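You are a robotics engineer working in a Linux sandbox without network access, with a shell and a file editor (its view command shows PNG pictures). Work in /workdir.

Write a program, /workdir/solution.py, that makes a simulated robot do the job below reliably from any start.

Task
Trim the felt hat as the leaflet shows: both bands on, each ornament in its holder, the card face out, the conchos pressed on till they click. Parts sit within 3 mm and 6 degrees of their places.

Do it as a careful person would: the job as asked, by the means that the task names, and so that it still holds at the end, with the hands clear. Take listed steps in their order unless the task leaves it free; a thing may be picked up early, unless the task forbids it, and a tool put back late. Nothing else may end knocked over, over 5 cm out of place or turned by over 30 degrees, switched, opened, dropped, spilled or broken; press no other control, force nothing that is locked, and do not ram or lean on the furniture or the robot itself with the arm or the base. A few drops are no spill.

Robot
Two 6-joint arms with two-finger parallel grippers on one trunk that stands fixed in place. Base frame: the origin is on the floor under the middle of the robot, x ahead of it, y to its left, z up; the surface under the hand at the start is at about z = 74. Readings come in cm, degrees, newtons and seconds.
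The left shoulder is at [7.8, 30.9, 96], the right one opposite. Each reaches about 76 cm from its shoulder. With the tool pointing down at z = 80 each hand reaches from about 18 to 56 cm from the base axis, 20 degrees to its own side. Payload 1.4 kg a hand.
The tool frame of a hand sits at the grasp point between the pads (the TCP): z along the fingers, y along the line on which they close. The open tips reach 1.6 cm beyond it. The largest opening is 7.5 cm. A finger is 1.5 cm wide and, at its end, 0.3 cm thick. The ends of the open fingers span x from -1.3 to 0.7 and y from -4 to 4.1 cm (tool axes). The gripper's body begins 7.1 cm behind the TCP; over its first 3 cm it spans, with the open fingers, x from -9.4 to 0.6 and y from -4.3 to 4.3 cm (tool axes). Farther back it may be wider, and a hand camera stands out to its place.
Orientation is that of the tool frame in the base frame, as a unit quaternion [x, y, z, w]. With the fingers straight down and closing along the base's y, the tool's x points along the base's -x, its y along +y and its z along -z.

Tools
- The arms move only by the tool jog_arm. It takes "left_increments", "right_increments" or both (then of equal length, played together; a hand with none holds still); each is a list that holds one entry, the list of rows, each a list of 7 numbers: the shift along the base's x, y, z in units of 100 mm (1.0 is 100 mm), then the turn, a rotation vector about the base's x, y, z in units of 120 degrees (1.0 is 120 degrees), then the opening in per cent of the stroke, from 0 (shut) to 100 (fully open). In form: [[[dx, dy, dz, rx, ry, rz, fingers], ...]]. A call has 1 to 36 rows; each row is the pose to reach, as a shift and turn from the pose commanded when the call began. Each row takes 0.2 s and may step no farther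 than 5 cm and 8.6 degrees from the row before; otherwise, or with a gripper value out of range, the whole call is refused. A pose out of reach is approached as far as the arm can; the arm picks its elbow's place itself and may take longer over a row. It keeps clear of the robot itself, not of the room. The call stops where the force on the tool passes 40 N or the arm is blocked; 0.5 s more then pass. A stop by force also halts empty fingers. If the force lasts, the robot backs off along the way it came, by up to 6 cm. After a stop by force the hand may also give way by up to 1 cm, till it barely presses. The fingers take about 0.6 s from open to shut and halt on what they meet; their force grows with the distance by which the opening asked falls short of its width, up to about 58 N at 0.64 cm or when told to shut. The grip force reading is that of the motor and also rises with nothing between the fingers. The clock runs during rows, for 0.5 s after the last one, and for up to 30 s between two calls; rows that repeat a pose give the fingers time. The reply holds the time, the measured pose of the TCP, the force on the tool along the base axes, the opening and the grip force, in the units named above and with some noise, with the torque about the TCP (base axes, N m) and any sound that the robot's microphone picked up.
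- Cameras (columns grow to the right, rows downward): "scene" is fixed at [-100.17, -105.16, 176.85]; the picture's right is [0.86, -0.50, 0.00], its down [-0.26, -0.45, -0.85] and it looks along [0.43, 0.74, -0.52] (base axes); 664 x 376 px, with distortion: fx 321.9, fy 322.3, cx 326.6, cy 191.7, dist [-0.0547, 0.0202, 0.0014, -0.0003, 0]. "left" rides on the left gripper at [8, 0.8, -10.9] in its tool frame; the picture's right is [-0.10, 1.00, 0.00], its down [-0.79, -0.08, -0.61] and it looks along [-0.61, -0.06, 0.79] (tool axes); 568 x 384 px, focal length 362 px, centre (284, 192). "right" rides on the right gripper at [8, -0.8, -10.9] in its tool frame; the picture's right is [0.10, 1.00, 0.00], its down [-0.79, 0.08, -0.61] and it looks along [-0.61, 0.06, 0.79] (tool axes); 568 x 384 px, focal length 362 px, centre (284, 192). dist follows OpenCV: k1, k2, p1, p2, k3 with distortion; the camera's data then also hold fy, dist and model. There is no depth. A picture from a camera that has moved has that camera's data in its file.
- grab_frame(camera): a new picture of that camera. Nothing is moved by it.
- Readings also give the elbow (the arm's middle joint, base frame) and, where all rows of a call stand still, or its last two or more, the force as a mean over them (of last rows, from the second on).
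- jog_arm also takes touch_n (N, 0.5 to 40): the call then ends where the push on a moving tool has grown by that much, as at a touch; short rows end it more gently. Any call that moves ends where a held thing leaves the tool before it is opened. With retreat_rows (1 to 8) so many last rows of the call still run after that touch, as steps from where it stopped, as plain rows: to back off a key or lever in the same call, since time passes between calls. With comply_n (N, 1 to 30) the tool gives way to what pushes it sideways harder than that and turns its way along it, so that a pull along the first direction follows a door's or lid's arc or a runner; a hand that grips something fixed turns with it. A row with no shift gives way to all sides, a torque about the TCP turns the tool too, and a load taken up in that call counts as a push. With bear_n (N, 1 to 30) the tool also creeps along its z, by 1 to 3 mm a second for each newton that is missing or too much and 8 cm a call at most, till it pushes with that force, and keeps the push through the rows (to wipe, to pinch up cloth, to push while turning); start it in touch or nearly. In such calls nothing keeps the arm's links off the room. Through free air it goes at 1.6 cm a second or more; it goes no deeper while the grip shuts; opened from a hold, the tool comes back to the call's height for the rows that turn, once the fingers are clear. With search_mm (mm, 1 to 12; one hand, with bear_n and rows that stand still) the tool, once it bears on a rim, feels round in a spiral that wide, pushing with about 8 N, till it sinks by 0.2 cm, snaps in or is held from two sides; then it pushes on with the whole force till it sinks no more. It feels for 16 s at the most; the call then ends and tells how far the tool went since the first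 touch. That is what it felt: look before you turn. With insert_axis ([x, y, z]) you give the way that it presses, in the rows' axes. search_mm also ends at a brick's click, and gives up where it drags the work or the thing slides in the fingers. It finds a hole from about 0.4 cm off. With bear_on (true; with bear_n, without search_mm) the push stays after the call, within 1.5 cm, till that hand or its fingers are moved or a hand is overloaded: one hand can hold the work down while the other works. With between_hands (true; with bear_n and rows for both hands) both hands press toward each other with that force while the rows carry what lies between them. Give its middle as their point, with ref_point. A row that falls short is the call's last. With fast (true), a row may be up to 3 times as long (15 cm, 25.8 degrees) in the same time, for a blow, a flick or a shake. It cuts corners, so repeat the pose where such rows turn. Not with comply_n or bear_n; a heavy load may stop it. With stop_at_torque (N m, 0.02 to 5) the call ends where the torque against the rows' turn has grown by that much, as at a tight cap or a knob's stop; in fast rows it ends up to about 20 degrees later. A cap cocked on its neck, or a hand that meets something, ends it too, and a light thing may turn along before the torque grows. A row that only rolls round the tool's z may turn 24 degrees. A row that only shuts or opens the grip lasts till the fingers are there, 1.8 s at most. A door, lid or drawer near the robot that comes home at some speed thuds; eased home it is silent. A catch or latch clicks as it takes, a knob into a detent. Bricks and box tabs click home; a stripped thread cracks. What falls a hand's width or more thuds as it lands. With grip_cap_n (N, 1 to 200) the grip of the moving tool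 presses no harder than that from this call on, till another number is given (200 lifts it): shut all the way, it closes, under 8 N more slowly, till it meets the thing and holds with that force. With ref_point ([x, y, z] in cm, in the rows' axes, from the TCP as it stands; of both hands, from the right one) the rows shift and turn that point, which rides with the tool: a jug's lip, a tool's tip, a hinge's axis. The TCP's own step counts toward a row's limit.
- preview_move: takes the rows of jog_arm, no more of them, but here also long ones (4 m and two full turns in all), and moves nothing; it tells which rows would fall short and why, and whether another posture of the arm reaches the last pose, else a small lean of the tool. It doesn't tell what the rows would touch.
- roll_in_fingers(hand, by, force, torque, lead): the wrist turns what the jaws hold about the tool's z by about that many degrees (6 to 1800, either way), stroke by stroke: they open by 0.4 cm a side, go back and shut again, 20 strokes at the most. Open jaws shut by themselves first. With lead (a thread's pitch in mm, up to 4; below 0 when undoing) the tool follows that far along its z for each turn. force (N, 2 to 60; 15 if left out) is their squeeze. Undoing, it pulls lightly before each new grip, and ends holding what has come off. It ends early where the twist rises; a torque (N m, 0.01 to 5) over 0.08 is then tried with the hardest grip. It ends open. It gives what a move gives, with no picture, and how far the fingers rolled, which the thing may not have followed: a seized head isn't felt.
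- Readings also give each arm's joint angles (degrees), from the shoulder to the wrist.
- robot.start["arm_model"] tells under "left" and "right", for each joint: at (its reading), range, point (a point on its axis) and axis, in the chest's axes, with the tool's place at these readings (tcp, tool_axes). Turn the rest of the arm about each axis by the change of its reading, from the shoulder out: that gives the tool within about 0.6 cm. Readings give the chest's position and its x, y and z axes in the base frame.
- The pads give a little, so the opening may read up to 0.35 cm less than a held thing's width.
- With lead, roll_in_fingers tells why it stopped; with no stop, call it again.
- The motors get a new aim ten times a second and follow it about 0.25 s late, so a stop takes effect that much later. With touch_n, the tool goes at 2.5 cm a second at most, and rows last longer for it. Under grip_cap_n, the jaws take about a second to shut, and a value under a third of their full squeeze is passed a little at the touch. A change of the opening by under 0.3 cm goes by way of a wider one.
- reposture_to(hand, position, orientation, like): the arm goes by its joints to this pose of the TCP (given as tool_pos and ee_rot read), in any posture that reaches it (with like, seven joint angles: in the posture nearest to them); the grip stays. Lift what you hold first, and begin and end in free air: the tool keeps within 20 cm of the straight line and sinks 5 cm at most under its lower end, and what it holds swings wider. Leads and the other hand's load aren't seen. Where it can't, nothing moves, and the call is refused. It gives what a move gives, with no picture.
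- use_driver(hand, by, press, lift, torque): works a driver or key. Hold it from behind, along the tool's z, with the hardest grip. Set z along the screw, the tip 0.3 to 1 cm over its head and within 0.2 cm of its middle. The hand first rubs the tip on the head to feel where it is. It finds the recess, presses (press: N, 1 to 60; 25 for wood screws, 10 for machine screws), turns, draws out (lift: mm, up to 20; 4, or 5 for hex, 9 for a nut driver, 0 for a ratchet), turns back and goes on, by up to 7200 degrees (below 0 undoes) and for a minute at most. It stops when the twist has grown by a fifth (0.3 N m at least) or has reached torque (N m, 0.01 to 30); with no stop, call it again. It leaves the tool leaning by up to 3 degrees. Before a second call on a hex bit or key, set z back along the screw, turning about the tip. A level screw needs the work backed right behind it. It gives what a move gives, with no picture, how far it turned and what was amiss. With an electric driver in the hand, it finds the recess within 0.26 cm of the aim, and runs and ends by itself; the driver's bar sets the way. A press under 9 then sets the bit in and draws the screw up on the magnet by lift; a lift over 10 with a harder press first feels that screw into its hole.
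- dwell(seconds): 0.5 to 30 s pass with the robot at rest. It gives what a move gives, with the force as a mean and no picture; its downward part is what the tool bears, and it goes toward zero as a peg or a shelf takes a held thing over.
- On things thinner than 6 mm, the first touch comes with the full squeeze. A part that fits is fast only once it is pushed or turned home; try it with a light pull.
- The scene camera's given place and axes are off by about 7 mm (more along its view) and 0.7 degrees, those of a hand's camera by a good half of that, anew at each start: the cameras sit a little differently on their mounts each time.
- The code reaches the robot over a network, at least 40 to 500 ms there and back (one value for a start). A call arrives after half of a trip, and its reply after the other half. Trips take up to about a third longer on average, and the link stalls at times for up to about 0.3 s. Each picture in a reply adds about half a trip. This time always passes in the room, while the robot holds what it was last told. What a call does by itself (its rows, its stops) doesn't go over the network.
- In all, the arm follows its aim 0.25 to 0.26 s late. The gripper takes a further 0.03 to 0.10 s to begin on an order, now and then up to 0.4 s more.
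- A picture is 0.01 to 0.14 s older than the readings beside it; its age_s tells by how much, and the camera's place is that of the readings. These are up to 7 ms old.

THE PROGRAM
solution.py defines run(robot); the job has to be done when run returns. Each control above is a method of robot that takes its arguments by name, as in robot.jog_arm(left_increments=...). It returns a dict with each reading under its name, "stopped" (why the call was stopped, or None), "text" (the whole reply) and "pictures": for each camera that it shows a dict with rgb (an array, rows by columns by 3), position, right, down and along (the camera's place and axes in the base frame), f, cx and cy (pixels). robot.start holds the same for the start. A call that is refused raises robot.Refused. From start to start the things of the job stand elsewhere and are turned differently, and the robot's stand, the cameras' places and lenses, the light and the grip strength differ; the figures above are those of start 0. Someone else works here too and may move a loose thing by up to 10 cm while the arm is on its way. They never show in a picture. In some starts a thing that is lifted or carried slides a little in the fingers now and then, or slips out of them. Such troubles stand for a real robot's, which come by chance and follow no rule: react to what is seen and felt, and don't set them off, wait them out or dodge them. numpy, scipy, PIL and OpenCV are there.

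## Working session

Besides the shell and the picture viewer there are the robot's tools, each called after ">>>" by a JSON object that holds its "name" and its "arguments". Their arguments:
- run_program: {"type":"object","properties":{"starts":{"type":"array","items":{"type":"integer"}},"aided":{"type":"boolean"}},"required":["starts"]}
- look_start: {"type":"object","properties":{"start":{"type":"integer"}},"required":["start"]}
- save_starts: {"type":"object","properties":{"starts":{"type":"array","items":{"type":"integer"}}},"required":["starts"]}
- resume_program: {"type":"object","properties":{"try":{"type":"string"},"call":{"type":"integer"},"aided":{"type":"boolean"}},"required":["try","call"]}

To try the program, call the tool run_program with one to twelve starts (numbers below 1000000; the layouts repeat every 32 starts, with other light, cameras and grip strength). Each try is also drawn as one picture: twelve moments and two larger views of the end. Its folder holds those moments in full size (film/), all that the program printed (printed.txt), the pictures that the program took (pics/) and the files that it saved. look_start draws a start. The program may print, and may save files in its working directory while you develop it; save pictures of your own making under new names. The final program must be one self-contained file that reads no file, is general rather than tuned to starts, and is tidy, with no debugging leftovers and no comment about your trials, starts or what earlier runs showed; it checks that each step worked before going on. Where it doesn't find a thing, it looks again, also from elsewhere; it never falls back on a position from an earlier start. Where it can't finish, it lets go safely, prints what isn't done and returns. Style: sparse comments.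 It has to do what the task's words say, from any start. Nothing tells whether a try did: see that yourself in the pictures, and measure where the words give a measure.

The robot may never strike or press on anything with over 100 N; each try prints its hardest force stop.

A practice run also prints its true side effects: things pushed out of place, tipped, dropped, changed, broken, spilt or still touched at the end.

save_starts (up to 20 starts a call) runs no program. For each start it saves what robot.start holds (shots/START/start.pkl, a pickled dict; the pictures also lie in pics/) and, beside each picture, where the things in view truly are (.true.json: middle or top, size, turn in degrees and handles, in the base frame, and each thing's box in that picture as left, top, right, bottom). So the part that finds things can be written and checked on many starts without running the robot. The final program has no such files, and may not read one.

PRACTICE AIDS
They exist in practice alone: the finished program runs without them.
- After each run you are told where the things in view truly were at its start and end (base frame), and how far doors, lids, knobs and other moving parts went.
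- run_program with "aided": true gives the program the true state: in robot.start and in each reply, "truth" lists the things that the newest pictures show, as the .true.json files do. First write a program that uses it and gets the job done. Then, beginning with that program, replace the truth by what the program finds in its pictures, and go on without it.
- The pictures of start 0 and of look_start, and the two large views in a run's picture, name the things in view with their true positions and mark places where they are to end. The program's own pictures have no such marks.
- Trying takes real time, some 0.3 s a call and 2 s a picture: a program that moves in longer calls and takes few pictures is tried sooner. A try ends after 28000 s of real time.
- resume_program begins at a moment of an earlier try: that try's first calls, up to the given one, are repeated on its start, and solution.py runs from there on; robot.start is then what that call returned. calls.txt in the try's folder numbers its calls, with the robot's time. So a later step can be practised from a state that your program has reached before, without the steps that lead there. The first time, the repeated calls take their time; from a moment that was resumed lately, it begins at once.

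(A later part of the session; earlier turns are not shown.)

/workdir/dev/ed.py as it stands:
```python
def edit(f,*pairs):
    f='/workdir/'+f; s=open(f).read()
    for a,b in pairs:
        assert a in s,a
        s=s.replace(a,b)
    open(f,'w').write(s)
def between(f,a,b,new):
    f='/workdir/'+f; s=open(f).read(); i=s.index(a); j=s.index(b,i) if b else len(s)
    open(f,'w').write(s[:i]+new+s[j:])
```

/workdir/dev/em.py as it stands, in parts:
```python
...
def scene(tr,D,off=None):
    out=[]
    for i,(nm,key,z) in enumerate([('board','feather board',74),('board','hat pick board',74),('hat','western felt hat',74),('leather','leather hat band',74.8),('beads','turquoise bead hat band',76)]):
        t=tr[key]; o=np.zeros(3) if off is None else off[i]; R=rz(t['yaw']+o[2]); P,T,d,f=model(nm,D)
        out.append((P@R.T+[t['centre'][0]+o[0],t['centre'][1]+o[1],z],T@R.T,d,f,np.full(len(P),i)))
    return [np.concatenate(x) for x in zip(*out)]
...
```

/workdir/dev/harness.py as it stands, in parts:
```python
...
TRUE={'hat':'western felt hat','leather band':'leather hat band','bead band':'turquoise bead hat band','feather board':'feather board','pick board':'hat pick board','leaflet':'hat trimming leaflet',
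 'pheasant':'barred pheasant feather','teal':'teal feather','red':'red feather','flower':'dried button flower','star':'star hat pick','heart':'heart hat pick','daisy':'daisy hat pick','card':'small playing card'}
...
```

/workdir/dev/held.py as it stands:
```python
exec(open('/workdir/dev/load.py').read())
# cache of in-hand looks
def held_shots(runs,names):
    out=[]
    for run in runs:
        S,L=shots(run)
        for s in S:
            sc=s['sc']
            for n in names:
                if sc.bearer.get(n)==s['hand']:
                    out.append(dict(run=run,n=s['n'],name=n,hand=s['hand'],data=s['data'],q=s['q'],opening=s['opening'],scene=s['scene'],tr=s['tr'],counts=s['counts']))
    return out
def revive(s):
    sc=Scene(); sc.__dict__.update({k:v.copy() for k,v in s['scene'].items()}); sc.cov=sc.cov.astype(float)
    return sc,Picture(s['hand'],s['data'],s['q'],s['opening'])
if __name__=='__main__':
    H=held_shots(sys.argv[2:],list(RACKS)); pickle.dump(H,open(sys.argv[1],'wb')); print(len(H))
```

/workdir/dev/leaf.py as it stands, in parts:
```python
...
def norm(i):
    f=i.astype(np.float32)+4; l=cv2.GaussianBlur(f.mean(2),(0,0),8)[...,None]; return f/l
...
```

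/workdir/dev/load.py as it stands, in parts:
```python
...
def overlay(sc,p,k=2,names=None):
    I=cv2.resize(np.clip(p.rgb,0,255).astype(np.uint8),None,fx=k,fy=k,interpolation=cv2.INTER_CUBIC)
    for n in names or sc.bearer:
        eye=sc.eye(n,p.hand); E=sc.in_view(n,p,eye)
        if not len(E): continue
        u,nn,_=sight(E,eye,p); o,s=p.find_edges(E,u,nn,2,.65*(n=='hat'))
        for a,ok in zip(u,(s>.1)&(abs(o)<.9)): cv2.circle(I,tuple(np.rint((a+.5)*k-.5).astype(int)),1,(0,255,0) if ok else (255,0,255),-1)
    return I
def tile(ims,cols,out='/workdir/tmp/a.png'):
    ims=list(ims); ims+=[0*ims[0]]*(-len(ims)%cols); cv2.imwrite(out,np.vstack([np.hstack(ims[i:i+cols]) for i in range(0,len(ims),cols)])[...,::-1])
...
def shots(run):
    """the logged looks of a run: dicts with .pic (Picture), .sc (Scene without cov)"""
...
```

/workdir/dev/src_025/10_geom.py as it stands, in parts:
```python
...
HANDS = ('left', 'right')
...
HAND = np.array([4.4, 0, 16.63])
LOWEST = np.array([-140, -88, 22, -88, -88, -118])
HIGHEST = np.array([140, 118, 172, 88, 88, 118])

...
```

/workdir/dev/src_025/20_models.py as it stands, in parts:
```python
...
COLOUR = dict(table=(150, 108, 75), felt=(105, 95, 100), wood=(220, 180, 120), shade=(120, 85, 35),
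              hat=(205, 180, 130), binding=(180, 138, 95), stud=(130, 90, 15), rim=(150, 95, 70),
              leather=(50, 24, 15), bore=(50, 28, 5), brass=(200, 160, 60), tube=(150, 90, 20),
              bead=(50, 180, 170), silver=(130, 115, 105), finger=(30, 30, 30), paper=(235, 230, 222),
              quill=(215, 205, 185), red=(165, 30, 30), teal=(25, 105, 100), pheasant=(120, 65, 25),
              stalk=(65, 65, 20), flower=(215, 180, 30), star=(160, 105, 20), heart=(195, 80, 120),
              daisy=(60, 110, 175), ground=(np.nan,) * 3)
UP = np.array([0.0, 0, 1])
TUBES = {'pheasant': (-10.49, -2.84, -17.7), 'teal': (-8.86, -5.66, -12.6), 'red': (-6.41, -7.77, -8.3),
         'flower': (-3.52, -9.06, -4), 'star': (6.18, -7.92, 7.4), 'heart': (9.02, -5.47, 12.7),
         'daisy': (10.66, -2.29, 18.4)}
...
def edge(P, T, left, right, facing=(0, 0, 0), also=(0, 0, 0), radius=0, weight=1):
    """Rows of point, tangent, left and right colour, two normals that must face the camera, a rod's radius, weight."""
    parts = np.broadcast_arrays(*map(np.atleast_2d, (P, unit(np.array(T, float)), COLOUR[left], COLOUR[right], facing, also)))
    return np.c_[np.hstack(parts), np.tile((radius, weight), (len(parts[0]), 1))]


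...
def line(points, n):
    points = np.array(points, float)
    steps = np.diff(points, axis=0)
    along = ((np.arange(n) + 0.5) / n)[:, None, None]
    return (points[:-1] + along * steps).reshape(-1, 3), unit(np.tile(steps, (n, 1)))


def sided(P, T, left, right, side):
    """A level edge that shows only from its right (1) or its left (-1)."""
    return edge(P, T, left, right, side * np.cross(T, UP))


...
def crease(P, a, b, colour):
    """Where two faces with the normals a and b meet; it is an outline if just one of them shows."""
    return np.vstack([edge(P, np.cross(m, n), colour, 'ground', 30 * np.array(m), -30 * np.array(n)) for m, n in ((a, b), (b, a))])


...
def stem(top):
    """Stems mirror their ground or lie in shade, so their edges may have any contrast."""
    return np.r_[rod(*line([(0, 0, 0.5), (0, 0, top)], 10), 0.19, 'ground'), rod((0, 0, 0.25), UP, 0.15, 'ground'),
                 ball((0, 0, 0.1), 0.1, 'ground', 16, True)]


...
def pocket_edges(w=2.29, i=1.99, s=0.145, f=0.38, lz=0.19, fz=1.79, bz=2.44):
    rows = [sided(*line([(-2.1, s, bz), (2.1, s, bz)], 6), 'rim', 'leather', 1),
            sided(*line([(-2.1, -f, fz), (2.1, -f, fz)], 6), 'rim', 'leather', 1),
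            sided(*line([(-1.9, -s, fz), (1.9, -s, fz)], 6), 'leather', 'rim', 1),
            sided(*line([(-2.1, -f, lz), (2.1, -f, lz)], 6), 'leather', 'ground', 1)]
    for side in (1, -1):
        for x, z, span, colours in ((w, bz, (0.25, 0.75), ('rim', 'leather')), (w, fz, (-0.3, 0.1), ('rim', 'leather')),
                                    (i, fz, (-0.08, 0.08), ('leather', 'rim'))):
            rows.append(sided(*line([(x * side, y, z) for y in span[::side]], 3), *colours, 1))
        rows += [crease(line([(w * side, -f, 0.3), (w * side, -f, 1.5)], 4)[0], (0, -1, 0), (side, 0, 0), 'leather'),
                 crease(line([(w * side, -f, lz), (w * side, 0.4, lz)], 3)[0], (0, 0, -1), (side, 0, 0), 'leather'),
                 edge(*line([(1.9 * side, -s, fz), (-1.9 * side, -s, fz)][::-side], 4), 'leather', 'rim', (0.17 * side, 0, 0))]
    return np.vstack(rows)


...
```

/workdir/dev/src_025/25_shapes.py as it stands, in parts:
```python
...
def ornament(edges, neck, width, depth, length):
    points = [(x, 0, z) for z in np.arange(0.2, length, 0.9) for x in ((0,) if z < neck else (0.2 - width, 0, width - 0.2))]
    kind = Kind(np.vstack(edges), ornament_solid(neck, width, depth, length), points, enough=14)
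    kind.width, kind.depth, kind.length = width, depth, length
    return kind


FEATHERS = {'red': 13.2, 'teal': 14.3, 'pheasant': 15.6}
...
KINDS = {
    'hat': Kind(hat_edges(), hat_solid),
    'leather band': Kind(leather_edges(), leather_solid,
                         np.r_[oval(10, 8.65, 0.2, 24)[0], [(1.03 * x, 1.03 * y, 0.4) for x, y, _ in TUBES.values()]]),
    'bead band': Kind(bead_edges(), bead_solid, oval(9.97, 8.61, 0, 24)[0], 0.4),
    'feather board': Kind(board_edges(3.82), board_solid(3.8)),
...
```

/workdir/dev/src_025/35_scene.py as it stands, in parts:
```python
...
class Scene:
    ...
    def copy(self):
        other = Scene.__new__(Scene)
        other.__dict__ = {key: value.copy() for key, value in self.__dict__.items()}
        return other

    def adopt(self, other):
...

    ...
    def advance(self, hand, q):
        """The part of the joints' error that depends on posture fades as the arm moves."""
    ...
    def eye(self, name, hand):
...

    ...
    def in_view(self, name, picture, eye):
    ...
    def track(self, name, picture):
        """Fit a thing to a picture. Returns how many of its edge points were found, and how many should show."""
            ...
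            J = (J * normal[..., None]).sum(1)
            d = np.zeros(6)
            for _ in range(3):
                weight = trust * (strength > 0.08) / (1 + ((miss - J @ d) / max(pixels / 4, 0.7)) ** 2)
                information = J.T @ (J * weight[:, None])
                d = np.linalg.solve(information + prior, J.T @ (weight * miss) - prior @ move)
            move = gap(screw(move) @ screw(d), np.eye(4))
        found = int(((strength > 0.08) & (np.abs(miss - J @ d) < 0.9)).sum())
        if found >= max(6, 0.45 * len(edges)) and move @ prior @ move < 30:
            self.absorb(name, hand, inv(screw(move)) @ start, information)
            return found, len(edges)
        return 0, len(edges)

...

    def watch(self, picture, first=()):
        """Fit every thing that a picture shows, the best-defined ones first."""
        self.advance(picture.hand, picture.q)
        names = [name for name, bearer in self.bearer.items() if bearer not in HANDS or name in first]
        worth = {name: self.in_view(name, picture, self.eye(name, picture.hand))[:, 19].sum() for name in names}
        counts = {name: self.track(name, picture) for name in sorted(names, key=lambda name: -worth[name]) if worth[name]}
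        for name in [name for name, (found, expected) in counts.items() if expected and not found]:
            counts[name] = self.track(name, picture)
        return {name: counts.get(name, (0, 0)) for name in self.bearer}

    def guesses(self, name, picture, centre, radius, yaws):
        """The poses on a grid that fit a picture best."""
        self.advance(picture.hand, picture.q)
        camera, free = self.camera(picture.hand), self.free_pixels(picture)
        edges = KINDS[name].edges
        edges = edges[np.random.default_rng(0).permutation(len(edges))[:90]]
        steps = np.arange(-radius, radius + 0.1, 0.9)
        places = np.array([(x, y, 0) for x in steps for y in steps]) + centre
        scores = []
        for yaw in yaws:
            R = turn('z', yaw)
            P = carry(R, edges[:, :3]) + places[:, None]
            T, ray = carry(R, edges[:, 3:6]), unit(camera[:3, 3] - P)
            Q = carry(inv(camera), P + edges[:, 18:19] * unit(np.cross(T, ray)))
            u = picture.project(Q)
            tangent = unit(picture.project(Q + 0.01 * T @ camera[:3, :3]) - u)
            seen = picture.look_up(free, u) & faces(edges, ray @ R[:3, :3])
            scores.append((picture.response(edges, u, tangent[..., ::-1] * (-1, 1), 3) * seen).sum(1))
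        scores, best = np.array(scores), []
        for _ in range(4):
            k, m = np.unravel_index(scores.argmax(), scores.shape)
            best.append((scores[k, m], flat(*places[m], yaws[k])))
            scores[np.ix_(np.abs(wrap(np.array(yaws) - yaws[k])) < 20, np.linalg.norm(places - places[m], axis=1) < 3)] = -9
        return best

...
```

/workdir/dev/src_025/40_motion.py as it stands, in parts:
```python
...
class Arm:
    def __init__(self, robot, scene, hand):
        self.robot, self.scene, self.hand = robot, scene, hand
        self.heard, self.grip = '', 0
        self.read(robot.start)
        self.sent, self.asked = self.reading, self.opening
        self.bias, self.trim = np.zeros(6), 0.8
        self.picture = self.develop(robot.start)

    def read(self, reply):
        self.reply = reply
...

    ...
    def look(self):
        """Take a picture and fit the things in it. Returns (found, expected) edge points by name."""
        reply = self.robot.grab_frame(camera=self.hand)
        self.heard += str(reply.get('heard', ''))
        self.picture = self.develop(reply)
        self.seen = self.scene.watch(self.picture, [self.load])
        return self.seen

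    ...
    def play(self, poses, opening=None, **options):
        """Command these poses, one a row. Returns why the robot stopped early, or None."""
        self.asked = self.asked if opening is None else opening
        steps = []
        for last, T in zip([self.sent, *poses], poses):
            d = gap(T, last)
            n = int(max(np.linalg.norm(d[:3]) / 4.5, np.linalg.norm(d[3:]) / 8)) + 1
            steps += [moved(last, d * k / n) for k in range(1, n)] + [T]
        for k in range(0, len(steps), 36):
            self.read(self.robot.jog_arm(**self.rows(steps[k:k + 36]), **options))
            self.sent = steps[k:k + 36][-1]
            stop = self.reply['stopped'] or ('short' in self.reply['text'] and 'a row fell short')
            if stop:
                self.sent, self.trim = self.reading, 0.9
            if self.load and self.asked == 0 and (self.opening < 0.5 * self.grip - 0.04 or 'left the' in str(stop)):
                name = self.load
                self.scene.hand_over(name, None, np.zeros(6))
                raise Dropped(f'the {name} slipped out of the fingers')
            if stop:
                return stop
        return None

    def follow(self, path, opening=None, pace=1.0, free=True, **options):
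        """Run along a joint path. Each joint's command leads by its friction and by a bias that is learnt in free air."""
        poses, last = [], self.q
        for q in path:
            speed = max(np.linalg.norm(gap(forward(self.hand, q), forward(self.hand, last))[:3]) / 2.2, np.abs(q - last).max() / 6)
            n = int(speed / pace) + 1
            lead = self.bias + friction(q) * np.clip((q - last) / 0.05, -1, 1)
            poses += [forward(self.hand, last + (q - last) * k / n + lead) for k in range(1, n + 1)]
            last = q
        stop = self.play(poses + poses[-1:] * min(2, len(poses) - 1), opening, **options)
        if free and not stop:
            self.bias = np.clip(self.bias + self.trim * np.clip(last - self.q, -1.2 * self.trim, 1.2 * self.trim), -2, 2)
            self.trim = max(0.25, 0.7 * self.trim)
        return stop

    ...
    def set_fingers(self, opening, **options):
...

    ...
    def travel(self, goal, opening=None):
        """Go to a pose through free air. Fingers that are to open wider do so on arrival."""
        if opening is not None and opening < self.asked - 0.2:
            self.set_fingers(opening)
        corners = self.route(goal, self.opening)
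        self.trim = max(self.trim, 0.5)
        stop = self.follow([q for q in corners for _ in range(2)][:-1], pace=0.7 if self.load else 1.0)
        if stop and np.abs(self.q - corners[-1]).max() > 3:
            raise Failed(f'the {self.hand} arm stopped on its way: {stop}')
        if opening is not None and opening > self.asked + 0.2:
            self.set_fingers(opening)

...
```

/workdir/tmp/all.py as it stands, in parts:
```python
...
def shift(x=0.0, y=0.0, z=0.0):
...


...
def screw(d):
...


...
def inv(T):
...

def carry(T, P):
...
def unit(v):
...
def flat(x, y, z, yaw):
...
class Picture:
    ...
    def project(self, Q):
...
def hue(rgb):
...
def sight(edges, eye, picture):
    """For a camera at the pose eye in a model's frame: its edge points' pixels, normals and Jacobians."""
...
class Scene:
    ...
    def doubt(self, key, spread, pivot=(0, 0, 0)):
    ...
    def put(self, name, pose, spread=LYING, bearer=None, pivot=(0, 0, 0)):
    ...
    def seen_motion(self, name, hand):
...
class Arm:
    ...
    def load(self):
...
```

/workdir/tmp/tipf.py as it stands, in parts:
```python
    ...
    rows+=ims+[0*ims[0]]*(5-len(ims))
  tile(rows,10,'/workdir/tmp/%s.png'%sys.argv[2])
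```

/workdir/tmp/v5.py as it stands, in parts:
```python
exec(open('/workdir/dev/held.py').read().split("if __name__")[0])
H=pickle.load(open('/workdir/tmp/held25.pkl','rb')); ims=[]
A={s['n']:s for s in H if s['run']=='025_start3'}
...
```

```bash
cd /workdir; cat > tmp/ed1.py <<'EOF'
exec(open('/workdir/dev/ed.py').read())
edit('dev/src/10_geom.py',("LOWEST = np.array([-140,","LOWEST = np.array([-69,"),("HIGHEST = np.array([140,","HIGHEST = np.array([69,"))
edit('dev/src/20_models.py',("""    rows = [sided(*line([(-2.1, s, bz), (2.1, s, bz)], 6), 'rim', 'leather', 1),
            sided(*line([(-2.1, -f, fz), (2.1, -f, fz)], 6), 'rim', 'leather', 1),
            sided(*line([(-1.9, -s, fz), (1.9, -s, fz)], 6), 'leather', 'rim', 1),
            sided(*line([(-2.1, -f, lz), (2.1, -f, lz)], 6), 'leather', 'ground', 1)]
""","""    rows = [edge(*line([(-2.1, s, bz), (2.1, s, bz)], 8), 'rim', 'leather', (0, -1, 0.35)),
            sided(*line([(-2.1, -f, fz), (2.1, -f, fz)], 8), 'rim', 'leather', 1),
            edge(*line([(-1.9, -s, fz), (1.9, -s, fz)], 8), 'leather', 'rim', (0, -1, 0.35)),
            crease(line([(-2.1, -f, fz), (2.1, -f, fz)], 8)[0], UP, (0, -1, 0), 'rim'),
            crease(line([(-2.1, -f, lz), (2.1, -f, lz)], 8)[0], -UP, (0, -1, 0), 'leather')]
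"""),(""",
                 crease(line([(w * side, -f, lz), (w * side, 0.4, lz)], 3)[0], (0, 0, -1), (side, 0, 0), 'leather'),
                 edge(*line([(1.9 * side, -s, fz), (-1.9 * side, -s, fz)][::-side], 4), 'leather', 'rim', (0.17 * side, 0, 0))]
""",""",
                 crease(line([(w * side, -f, lz), (w * side, 0.4, lz)], 3)[0], -UP, (side, 0, 0), 'leather')]
"""))
edit('dev/src/35_scene.py',("if found >= max(6, 0.45 * len(edges)) and","if found >= max(12 if blur > 2 else 6, 0.45 * len(edges)) and"))
between('dev/src/35_scene.py','    def watch(','    def guesses(','''    def watch(self, picture):
        """Fit every thing that a picture shows and no hand holds. If one does not fit, another is tried first."""
        self.advance(picture.hand, picture.q)
        worth = {name: self.in_view(name, picture, self.eye(name, picture.hand))[:, 19].sum()
                 for name, bearer in self.bearer.items() if bearer not in HANDS}
        names, trials = sorted(filter(worth.get, worth), key=lambda name: -worth[name]), []
        for k in range(max(1, min(3, len(names)))):
            trial = self.copy()
            counts = {name: trial.track(name, picture) for name in names[k:k + 1] + names[:k] + names[k + 1:]}
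            counts.update({name: trial.track(name, picture) for name, (found, expected) in counts.items() if expected and not found})
            trials.append((sum(found for found, _ in counts.values()), counts, trial))
            if all(found or expected < 12 for found, expected in counts.values()):
                break
        _, counts, trial = max(trials, key=lambda trial: trial[0])
        self.adopt(trial)
        return {name: counts.get(name, (0, 0)) for name in self.bearer}

''')
edit('dev/src/40_motion.py',("self.seen = self.scene.watch(self.picture, [self.load])","self.seen = self.scene.watch(self.picture)"),
("""            if stop:
                self.sent, self.trim = self.reading, 0.9
""","""            if stop:
                self.anchor()
"""),
("""    def follow(self, path""",'''    def anchor(self):
        """After a stop the arm's command is unknown, so it is sent to the pose in which it stands."""
        self.sent, self.trim, self.adrift = self.reading, 0.9, False
        position, orientation, joints = (self.reply[f'{self.hand}_{key}'] for key in ('tool_pos', 'ee_rot', 'joint angles'))
        try:
            self.read(self.robot.reposture_to(hand=self.hand, position=position, orientation=orientation, like=joints))
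        except self.robot.Refused:
            self.adrift = True

    def follow(self, path'''),
("self.bias, self.trim = np.zeros(6), 0.8","self.bias, self.trim, self.adrift = np.zeros(6), 0.8, False"),
("""        if opening is not None and opening < self.asked - 0.2:
            self.set_fingers(opening)
""","""        if self.adrift:
            self.anchor()
        if opening is not None and opening < self.asked - 0.2:
            self.set_fingers(opening)
"""))
EOF
python3 tmp/ed1.py; grep -n "reposture" dev/e3[01].py | head -3; sed -n 1,30p dev/v2.py
```

```text
dev/e30.py:8:        r=robot.reposture_to(hand='right',position=T[:3,3].tolist(),orientation=Rotation.from_matrix(T[:3,:3]).as_quat().tolist(),like=j)
dev/e30.py:9:        a.read(r); a.sent=T; lag('reposture'); say(gap(a.reading,T))
dev/e30.py:17:    r=robot.reposture_to(hand='right',position=T[:3,3].tolist(),orientation=Rotation.from_matrix(T[:3,:3]).as_quat().tolist(),like=j)
exec(open('/workdir/dev/load.py').read())
# usage: run name:n ... -> crops round the tip of the thing
S,L=shots(sys.argv[1]); S={s['n']:s for s in S}; out=[]; raw='raw' in sys.argv
for a in sys.argv[2:]:
    if ':' not in a: continue
    name,n=a.split(':'); s=S[int(n)]; sc=s['sc']; name={'leather':'leather band','bead':'bead band'}.get(name,name.replace('_',' '))
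    u=s['pic'].project(carry(inv(sc.eye(name,s['hand'])),np.array([0,0,1.5]))); k=3
    I=cv2.resize(s['data']['rgb'],None,fx=k,fy=k,interpolation=cv2.INTER_CUBIC) if raw else overlay(sc,s['pic'],k)
    I=cv2.getRectSubPix(I,(420,450),tuple(map(float,np.clip(u,(70,75),(498,309))*k))); cv2.putText(I,a,(3,14),0,.55,(0,255,0),2); out.append(I)
tile(out,4)
```

```bash
cd /workdir; export OMP_NUM_THREADS=1; cat > tmp/t1.py <<'EOF'
exec(open('/workdir/dev/held.py').read().split("if __name__")[0])
out=[]
for run in ('025_start3','025_start7','025_start8','025_start30'):
    S,L=shots(run); idx=[i for i,s in enumerate(S) if s['sc'].bearer.get('card')==s['hand']]
    sc,_=revive(S[idx[0]])
    for i in idx[1:4]:
        s=S[i]; p=s['pic']; sc.doubt('hat',(0.02,0.02,0,0,0,0.05)); sc.doubt('leather band',(0.01,0.01,0,0,0,0.15))
        t=time.time(); c=sc.watch(p)
        est=(inv(sc['leather band'])@sc['card']@shift(z=3))[:3,3]
        tb=s['tr'].get(TRUE['leather band']); tcard=s['tr'].get(TRUE['card']); tt=None
        if tb and tcard:
            T=flat(*tb['centre'][:2],tb['centre'][2]-1.4,tb['yaw'])@shift(y=.45); tt=carry(inv(T),tcard['centre'])
        print(run,s['n'],{k[:7]:v for k,v in c.items() if v[1]},est,tt,'%.1fs'%(time.time()-t))
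        if i==idx[2]:
            u=p.project(carry(inv(sc.eye('card',s['hand'])),np.array([0,0,0])))
            out.append(cv2.getRectSubPix(overlay(sc,p,3,['leather band','hat']),(420,520),tuple(map(float,np.clip(u,(70,87),(498,309))*3))))
tile(out,4)
EOF
timeout 500 python3 tmp/t1.py
```

```text
025_start3 120 {'leather': (14, 23), 'bead ba': (0, 30), 'hat': (15, 22)} [ 1.18 -9.33  7.43] [ 1.08 -9.35  7.2 ] 1.2s
025_start3 122 {'leather': (13, 21), 'bead ba': (13, 28), 'hat': (13, 21)} [ 1.09 -9.33  6.4 ] [ 0.98 -9.34  6.1 ] 0.7s
025_start3 126 {'leather': (12, 19), 'bead ba': (12, 25), 'hat': (14, 21)} [ 1.03 -9.26  5.88] [ 0.99 -9.24  5.7 ] 0.3s
025_start7 114 {'leather': (55, 78), 'bead ba': (20, 28), 'hat': (12, 23)} [ 1.26 -9.92  7.43] [ 1.01 -9.82  7.2 ] 0.4s
025_start7 118 {'leather': (34, 62), 'bead ba': (19, 27), 'hat': (12, 22)} [ 0.79 -9.54  6.1 ] [ 0.63 -9.5   5.9 ] 0.4s
025_start7 121 {'leather': (35, 52), 'bead ba': (20, 27), 'hat': (13, 23)} [ 0.46 -9.49  5.59] [ 0.22 -9.57  5.4 ] 0.4s
025_start8 117 {'feather': (0, 67), 'flower': (0, 8), 'teal': (0, 27), 'leather': (48, 63), 'bead ba': (13, 23), 'hat': (21, 28)} [ 1.39 -9.75  7.46] [ 1.28 -9.7   7.5 ] 2.2s
025_start8 119 {'feather': (0, 59), 'teal': (0, 22), 'leather': (42, 58), 'bead ba': (0, 22), 'hat': (21, 28)} [ 0.89 -9.59  6.23] [ 0.68 -9.58  6.3 ] 2.0s
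025_start8 121 {'feather': (0, 46), 'teal': (0, 17), 'leather': (42, 61), 'bead ba': (0, 22), 'hat': (18, 26)} [ 0.77 -9.58  5.33] [ 0.68 -9.58  5.4 ] 1.8s
025_start30 109 {'feather': (32, 64), 'pheasan': (7, 10), 'flower': (6, 8), 'teal': (0, 29), 'leather': (44, 55), 'bead ba': (14, 20), 'hat': (21, 27)} [ 1.42 -9.82  7.26] [ 1.32 -9.73  7.4 ] 1.9s
025_start30 113 {'feather': (0, 46), 'teal': (0, 18), 'leather': (42, 56), 'bead ba': (16, 20), 'hat': (15, 25)} [ 0.98 -9.54  6.12] [ 0.83 -9.51  6.2 ] 2.0s
025_start30 116 {'feather': (0, 40), 'teal': (0, 13), 'leather': (37, 55), 'bead ba': (16, 21), 'hat': (13, 24)} [ 0.9  -9.5   5.37] [ 0.83 -9.51  5.5 ] 1.4s
```

View /workdir/tmp/a.png

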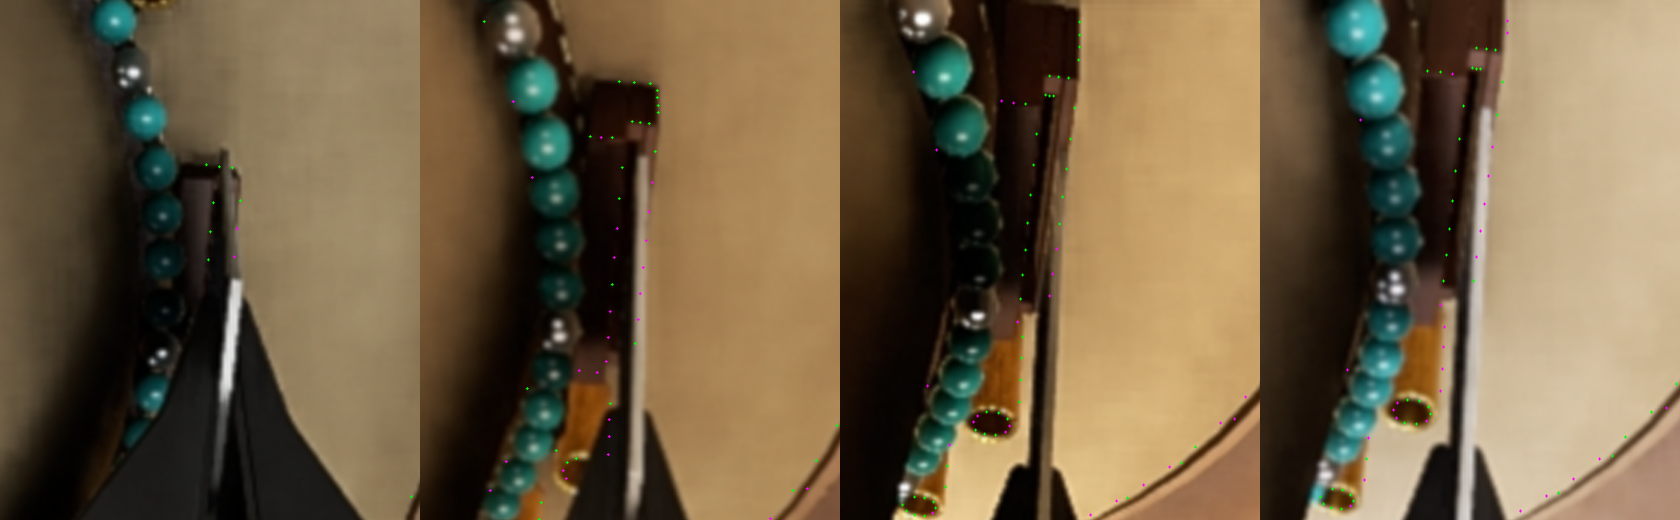

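```bash
cd /workdir; export OMP_NUM_THREADS=1; cat > dev/src/37_tip.py <<'EOF'


class Tip:
    """Where the end of a held stem shows in the hand's pictures: a belief over a grid of pixels laid along the stem."""

    GRID = np.stack(np.mgrid[-26:40.1:0.5, -16:16.1:0.5], 2)

    def __init__(self, scene, name, picture, *held):
        self.scene, self.name, self.held = scene, name, held
        scene.put(name, *held)
        eye, kind = scene.eye(name, picture.hand), KINDS[name]
        edges = scene.in_view(name, picture, eye)
        top = edges[edges[:, 18] == STEM, 2].max(initial=1)
        Q = carry(inv(eye), np.outer((0, top, kind.neck), UP))
        end, last, neck = picture.project(Q)
        way = unit(neck - end)
        self.half, self.length = STEM * picture.focal / Q[0, 2], np.clip(np.linalg.norm(last - end), 6, 16)
        self.pixels = (end + self.GRID @ (way, (way[1], -way[0]))).astype(np.float32)
        J = self.jacobian(picture)[1] @ scene.seen_motion(name, picture.hand)
        distance = ((self.pixels - end) @ np.linalg.inv(J @ scene.cov @ J.T + 2 * np.eye(2)) * (self.pixels - end)).sum(2)
        self.belief, self.slipped = np.exp(-distance / 2), np.exp(-distance / 18)

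    def jacobian(self, picture):
        u, _, J = sight(edge((0, 0, 0), UP, 'ground', 'ground'), self.scene.eye(self.name, picture.hand), picture)
        return u[0], J[0]

    def score(self, picture):
        """How much each pixel looks like the round end of two parallel edges."""
        patch = np.log(cv2.remap(picture.rgb, self.pixels, None, cv2.INTER_CUBIC, borderMode=cv2.BORDER_REPLICATE).clip(0) + 25)
        along, across = np.gradient(patch, 0.5, axis=(0, 1))
        half = self.half

        def at(M, s, t):
            return cv2.warpAffine(M, np.array([[1.0, 0, -2 * t], [0, 1, -2 * s]]), M.shape[::-1], borderMode=cv2.BORDER_REPLICATE)

        def ridge(angle):
            c, s = np.cos(angle), np.sin(angle)
            n, t = np.linalg.norm(c * across + s * along, axis=2), np.linalg.norm(c * along - s * across, axis=2)
            crest = np.minimum(n / (np.maximum(at(n, s, c), at(n, -s, -c)) + 1e-4), 1)
            return np.tanh(n / 0.04) * (crest * n / (n + t + 0.01)) ** 2

        sides = (at(ridge(0), 0, half) + at(ridge(0), 0, -half)) / 2
        body = np.mean([at(sides, s, 0) for s in np.arange(half, self.length)], 0)
        beyond = np.mean([at(sides, s, 0) for s in range(-4, 1)], 0)
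        cap = np.mean([at(ridge(a), 1.15 * half * (1 - np.sin(a)), -half * np.cos(a) * (0.55 + 0.45 * abs(np.cos(a))))
                       for a in np.radians(range(30, 151, 20))], 0)
        step = np.tanh(np.linalg.norm(cv2.blur(along, (int(2 * half) | 1, 1)), axis=2) / 0.12)
        cut = np.max([at(step, s, 0) for s in np.arange(half + 1, max(min(self.length - 1.5, 12), half + 2))], 0)
        score = body - 0.6 * beyond + 1.2 * cap - 0.5 * cut
        if self.name in FEATHERS:
            vane = np.exp(-np.square(hue(np.exp(patch) - 25) - hue(np.array(COLOUR[self.name]))).sum(2) / 0.3)
            score += 0.5 * np.mean([at(vane, self.length + s, 0) - at(vane, self.length - s, 0) for s in range(2, 6)], 0)
        return score

    def update(self, picture):
        """Weigh a picture, and turn the held thing in the scene so that its stem ends at the likeliest pixel."""
        scene, hand = self.scene, picture.hand
        belief = cv2.GaussianBlur(self.belief, (0, 0), 1)
        self.belief = (belief / belief.sum() + 0.03 * self.slipped / self.slipped.sum()) * np.exp(8 * self.score(picture))
        self.pixel = self.pixels.reshape(-1, 2)[self.belief.argmax()]
        scene.put(self.name, *self.held)
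        (u, J), A = self.jacobian(picture), scene.seen_motion(self.name, hand)
        gain = A @ scene.cov @ A.T @ J.T
        move = gain @ np.linalg.solve(J @ gain + 0.1 * np.eye(2), self.pixel - u)
        scene.value[self.name] = scene.value[self.name] @ screw(move)
EOF
python3 - <<'EOF'
exec(open('/workdir/dev/ed.py').read())
edit('dev/src/20_models.py',("10), 0.19, 'ground')","10), STEM, 'ground')"),("UP = np.array([0.0, 0, 1])\n","UP = np.array([0.0, 0, 1])\nSTEM = 0.19\n"))
edit('dev/src/25_shapes.py',("kind.width, kind.depth, kind.length = width, depth, length","kind.neck, kind.depth, kind.length = neck, depth, length"))
EOF
grep -n "\.width" dev/src/*.py; cat > tmp/t2.py <<'EOF'
exec(open('/workdir/dev/held.py').read().split("if __name__")[0])
H=pickle.load(open(sys.argv[3] if len(sys.argv)>3 else '/workdir/tmp/held25.pkl','rb')); names=sys.argv[1].split(','); rows=[]
for key,g in itertools.groupby(H,key=lambda s:(s['run'],s['name'])):
    if key[1] not in names: continue
    ims=[]; tip=None
    for s in list(g)[:5]:
        sc,p=revive(s); name=s['name']
        if tip is None:
            held=sc.value[name]; spread = (0.1, 0.1, 0.1, 2, 2, 2.5) if name=='flower' else (0.12, 0.04, 0.1, 0.7, 2, 0.6)
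            tip=Tip(sc,name,p,held,spread,p.hand,inv(held)[:3,3]); u=tip.jacobian(p)[0]
            eye=sc.eye(name,p.hand)[:3,3]; print(key,'half %.1f len %.1f angle %.0f'%(tip.half,tip.length,np.degrees(np.arccos(unit(eye)[2]))))
        tip.update(p); k=4; M=tip.score(p)
        I=cv2.resize(s['data']['rgb'],None,fx=k,fy=k,interpolation=cv2.INTER_CUBIC); txt=''
        one=tip.pixels.reshape(-1,2)[(np.exp(8*M)*tip.slipped).argmax()]
        for v,col in ((one,(255,0,255)),(tip.jacobian(p)[0],(0,255,0))):
            c=np.rint((v+.5)*k-.5).astype(int); d=1 if col[0] else -1
            cv2.line(I,(c[0]+d*8,c[1]),(c[0]+d*30,c[1]),col,1); cv2.line(I,(c[0],c[1]-(8 if d>0 else 20)),(c[0],c[1]-(20 if d>0 else 32)),col,1)
        txt='%.1f'%M.ravel()[tip.belief.argmax()]
        I=cv2.getRectSubPix(I,(150,200),tuple(map(float,(u+.5+(0,6))*k-.5)))
        cv2.putText(I,'%s %d '%(key[0][9:],s['n'])+txt,(3,195),0,.42,(0,255,0),1); ims.append(I)
    rows+=ims+[0*ims[0]]*(5-len(ims))
tile(rows,10,'/workdir/tmp/%s.png'%sys.argv[2])
EOF
timeout 500 python3 tmp/t2.py red,teal,pheasant,flower a
```

```text
('025_start7', 'flower') half 3.0 len 16.0 angle 21
('025_start7', 'red') half 3.0 len 16.0 angle 24
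('025_start7', 'teal') half 2.6 len 11.9 angle 12
('025_start7', 'pheasant') half 2.7 len 16.0 angle 19
('025_start8', 'flower') half 3.2 len 16.0 angle 27
('025_start8', 'red') half 3.0 len 16.0 angle 23
('025_start8', 'teal') half 2.7 len 14.5 angle 14
('025_start8', 'pheasant') half 2.7 len 16.0 angle 19
('025_start30', 'flower') half 3.4 len 16.0 angle 26
('025_start30', 'red') half 3.2 len 16.0 angle 23
('025_start30', 'teal') half 3.2 len 16.0 angle 26
('025_start30', 'pheasant') half 3.1 len 16.0 angle 24
```

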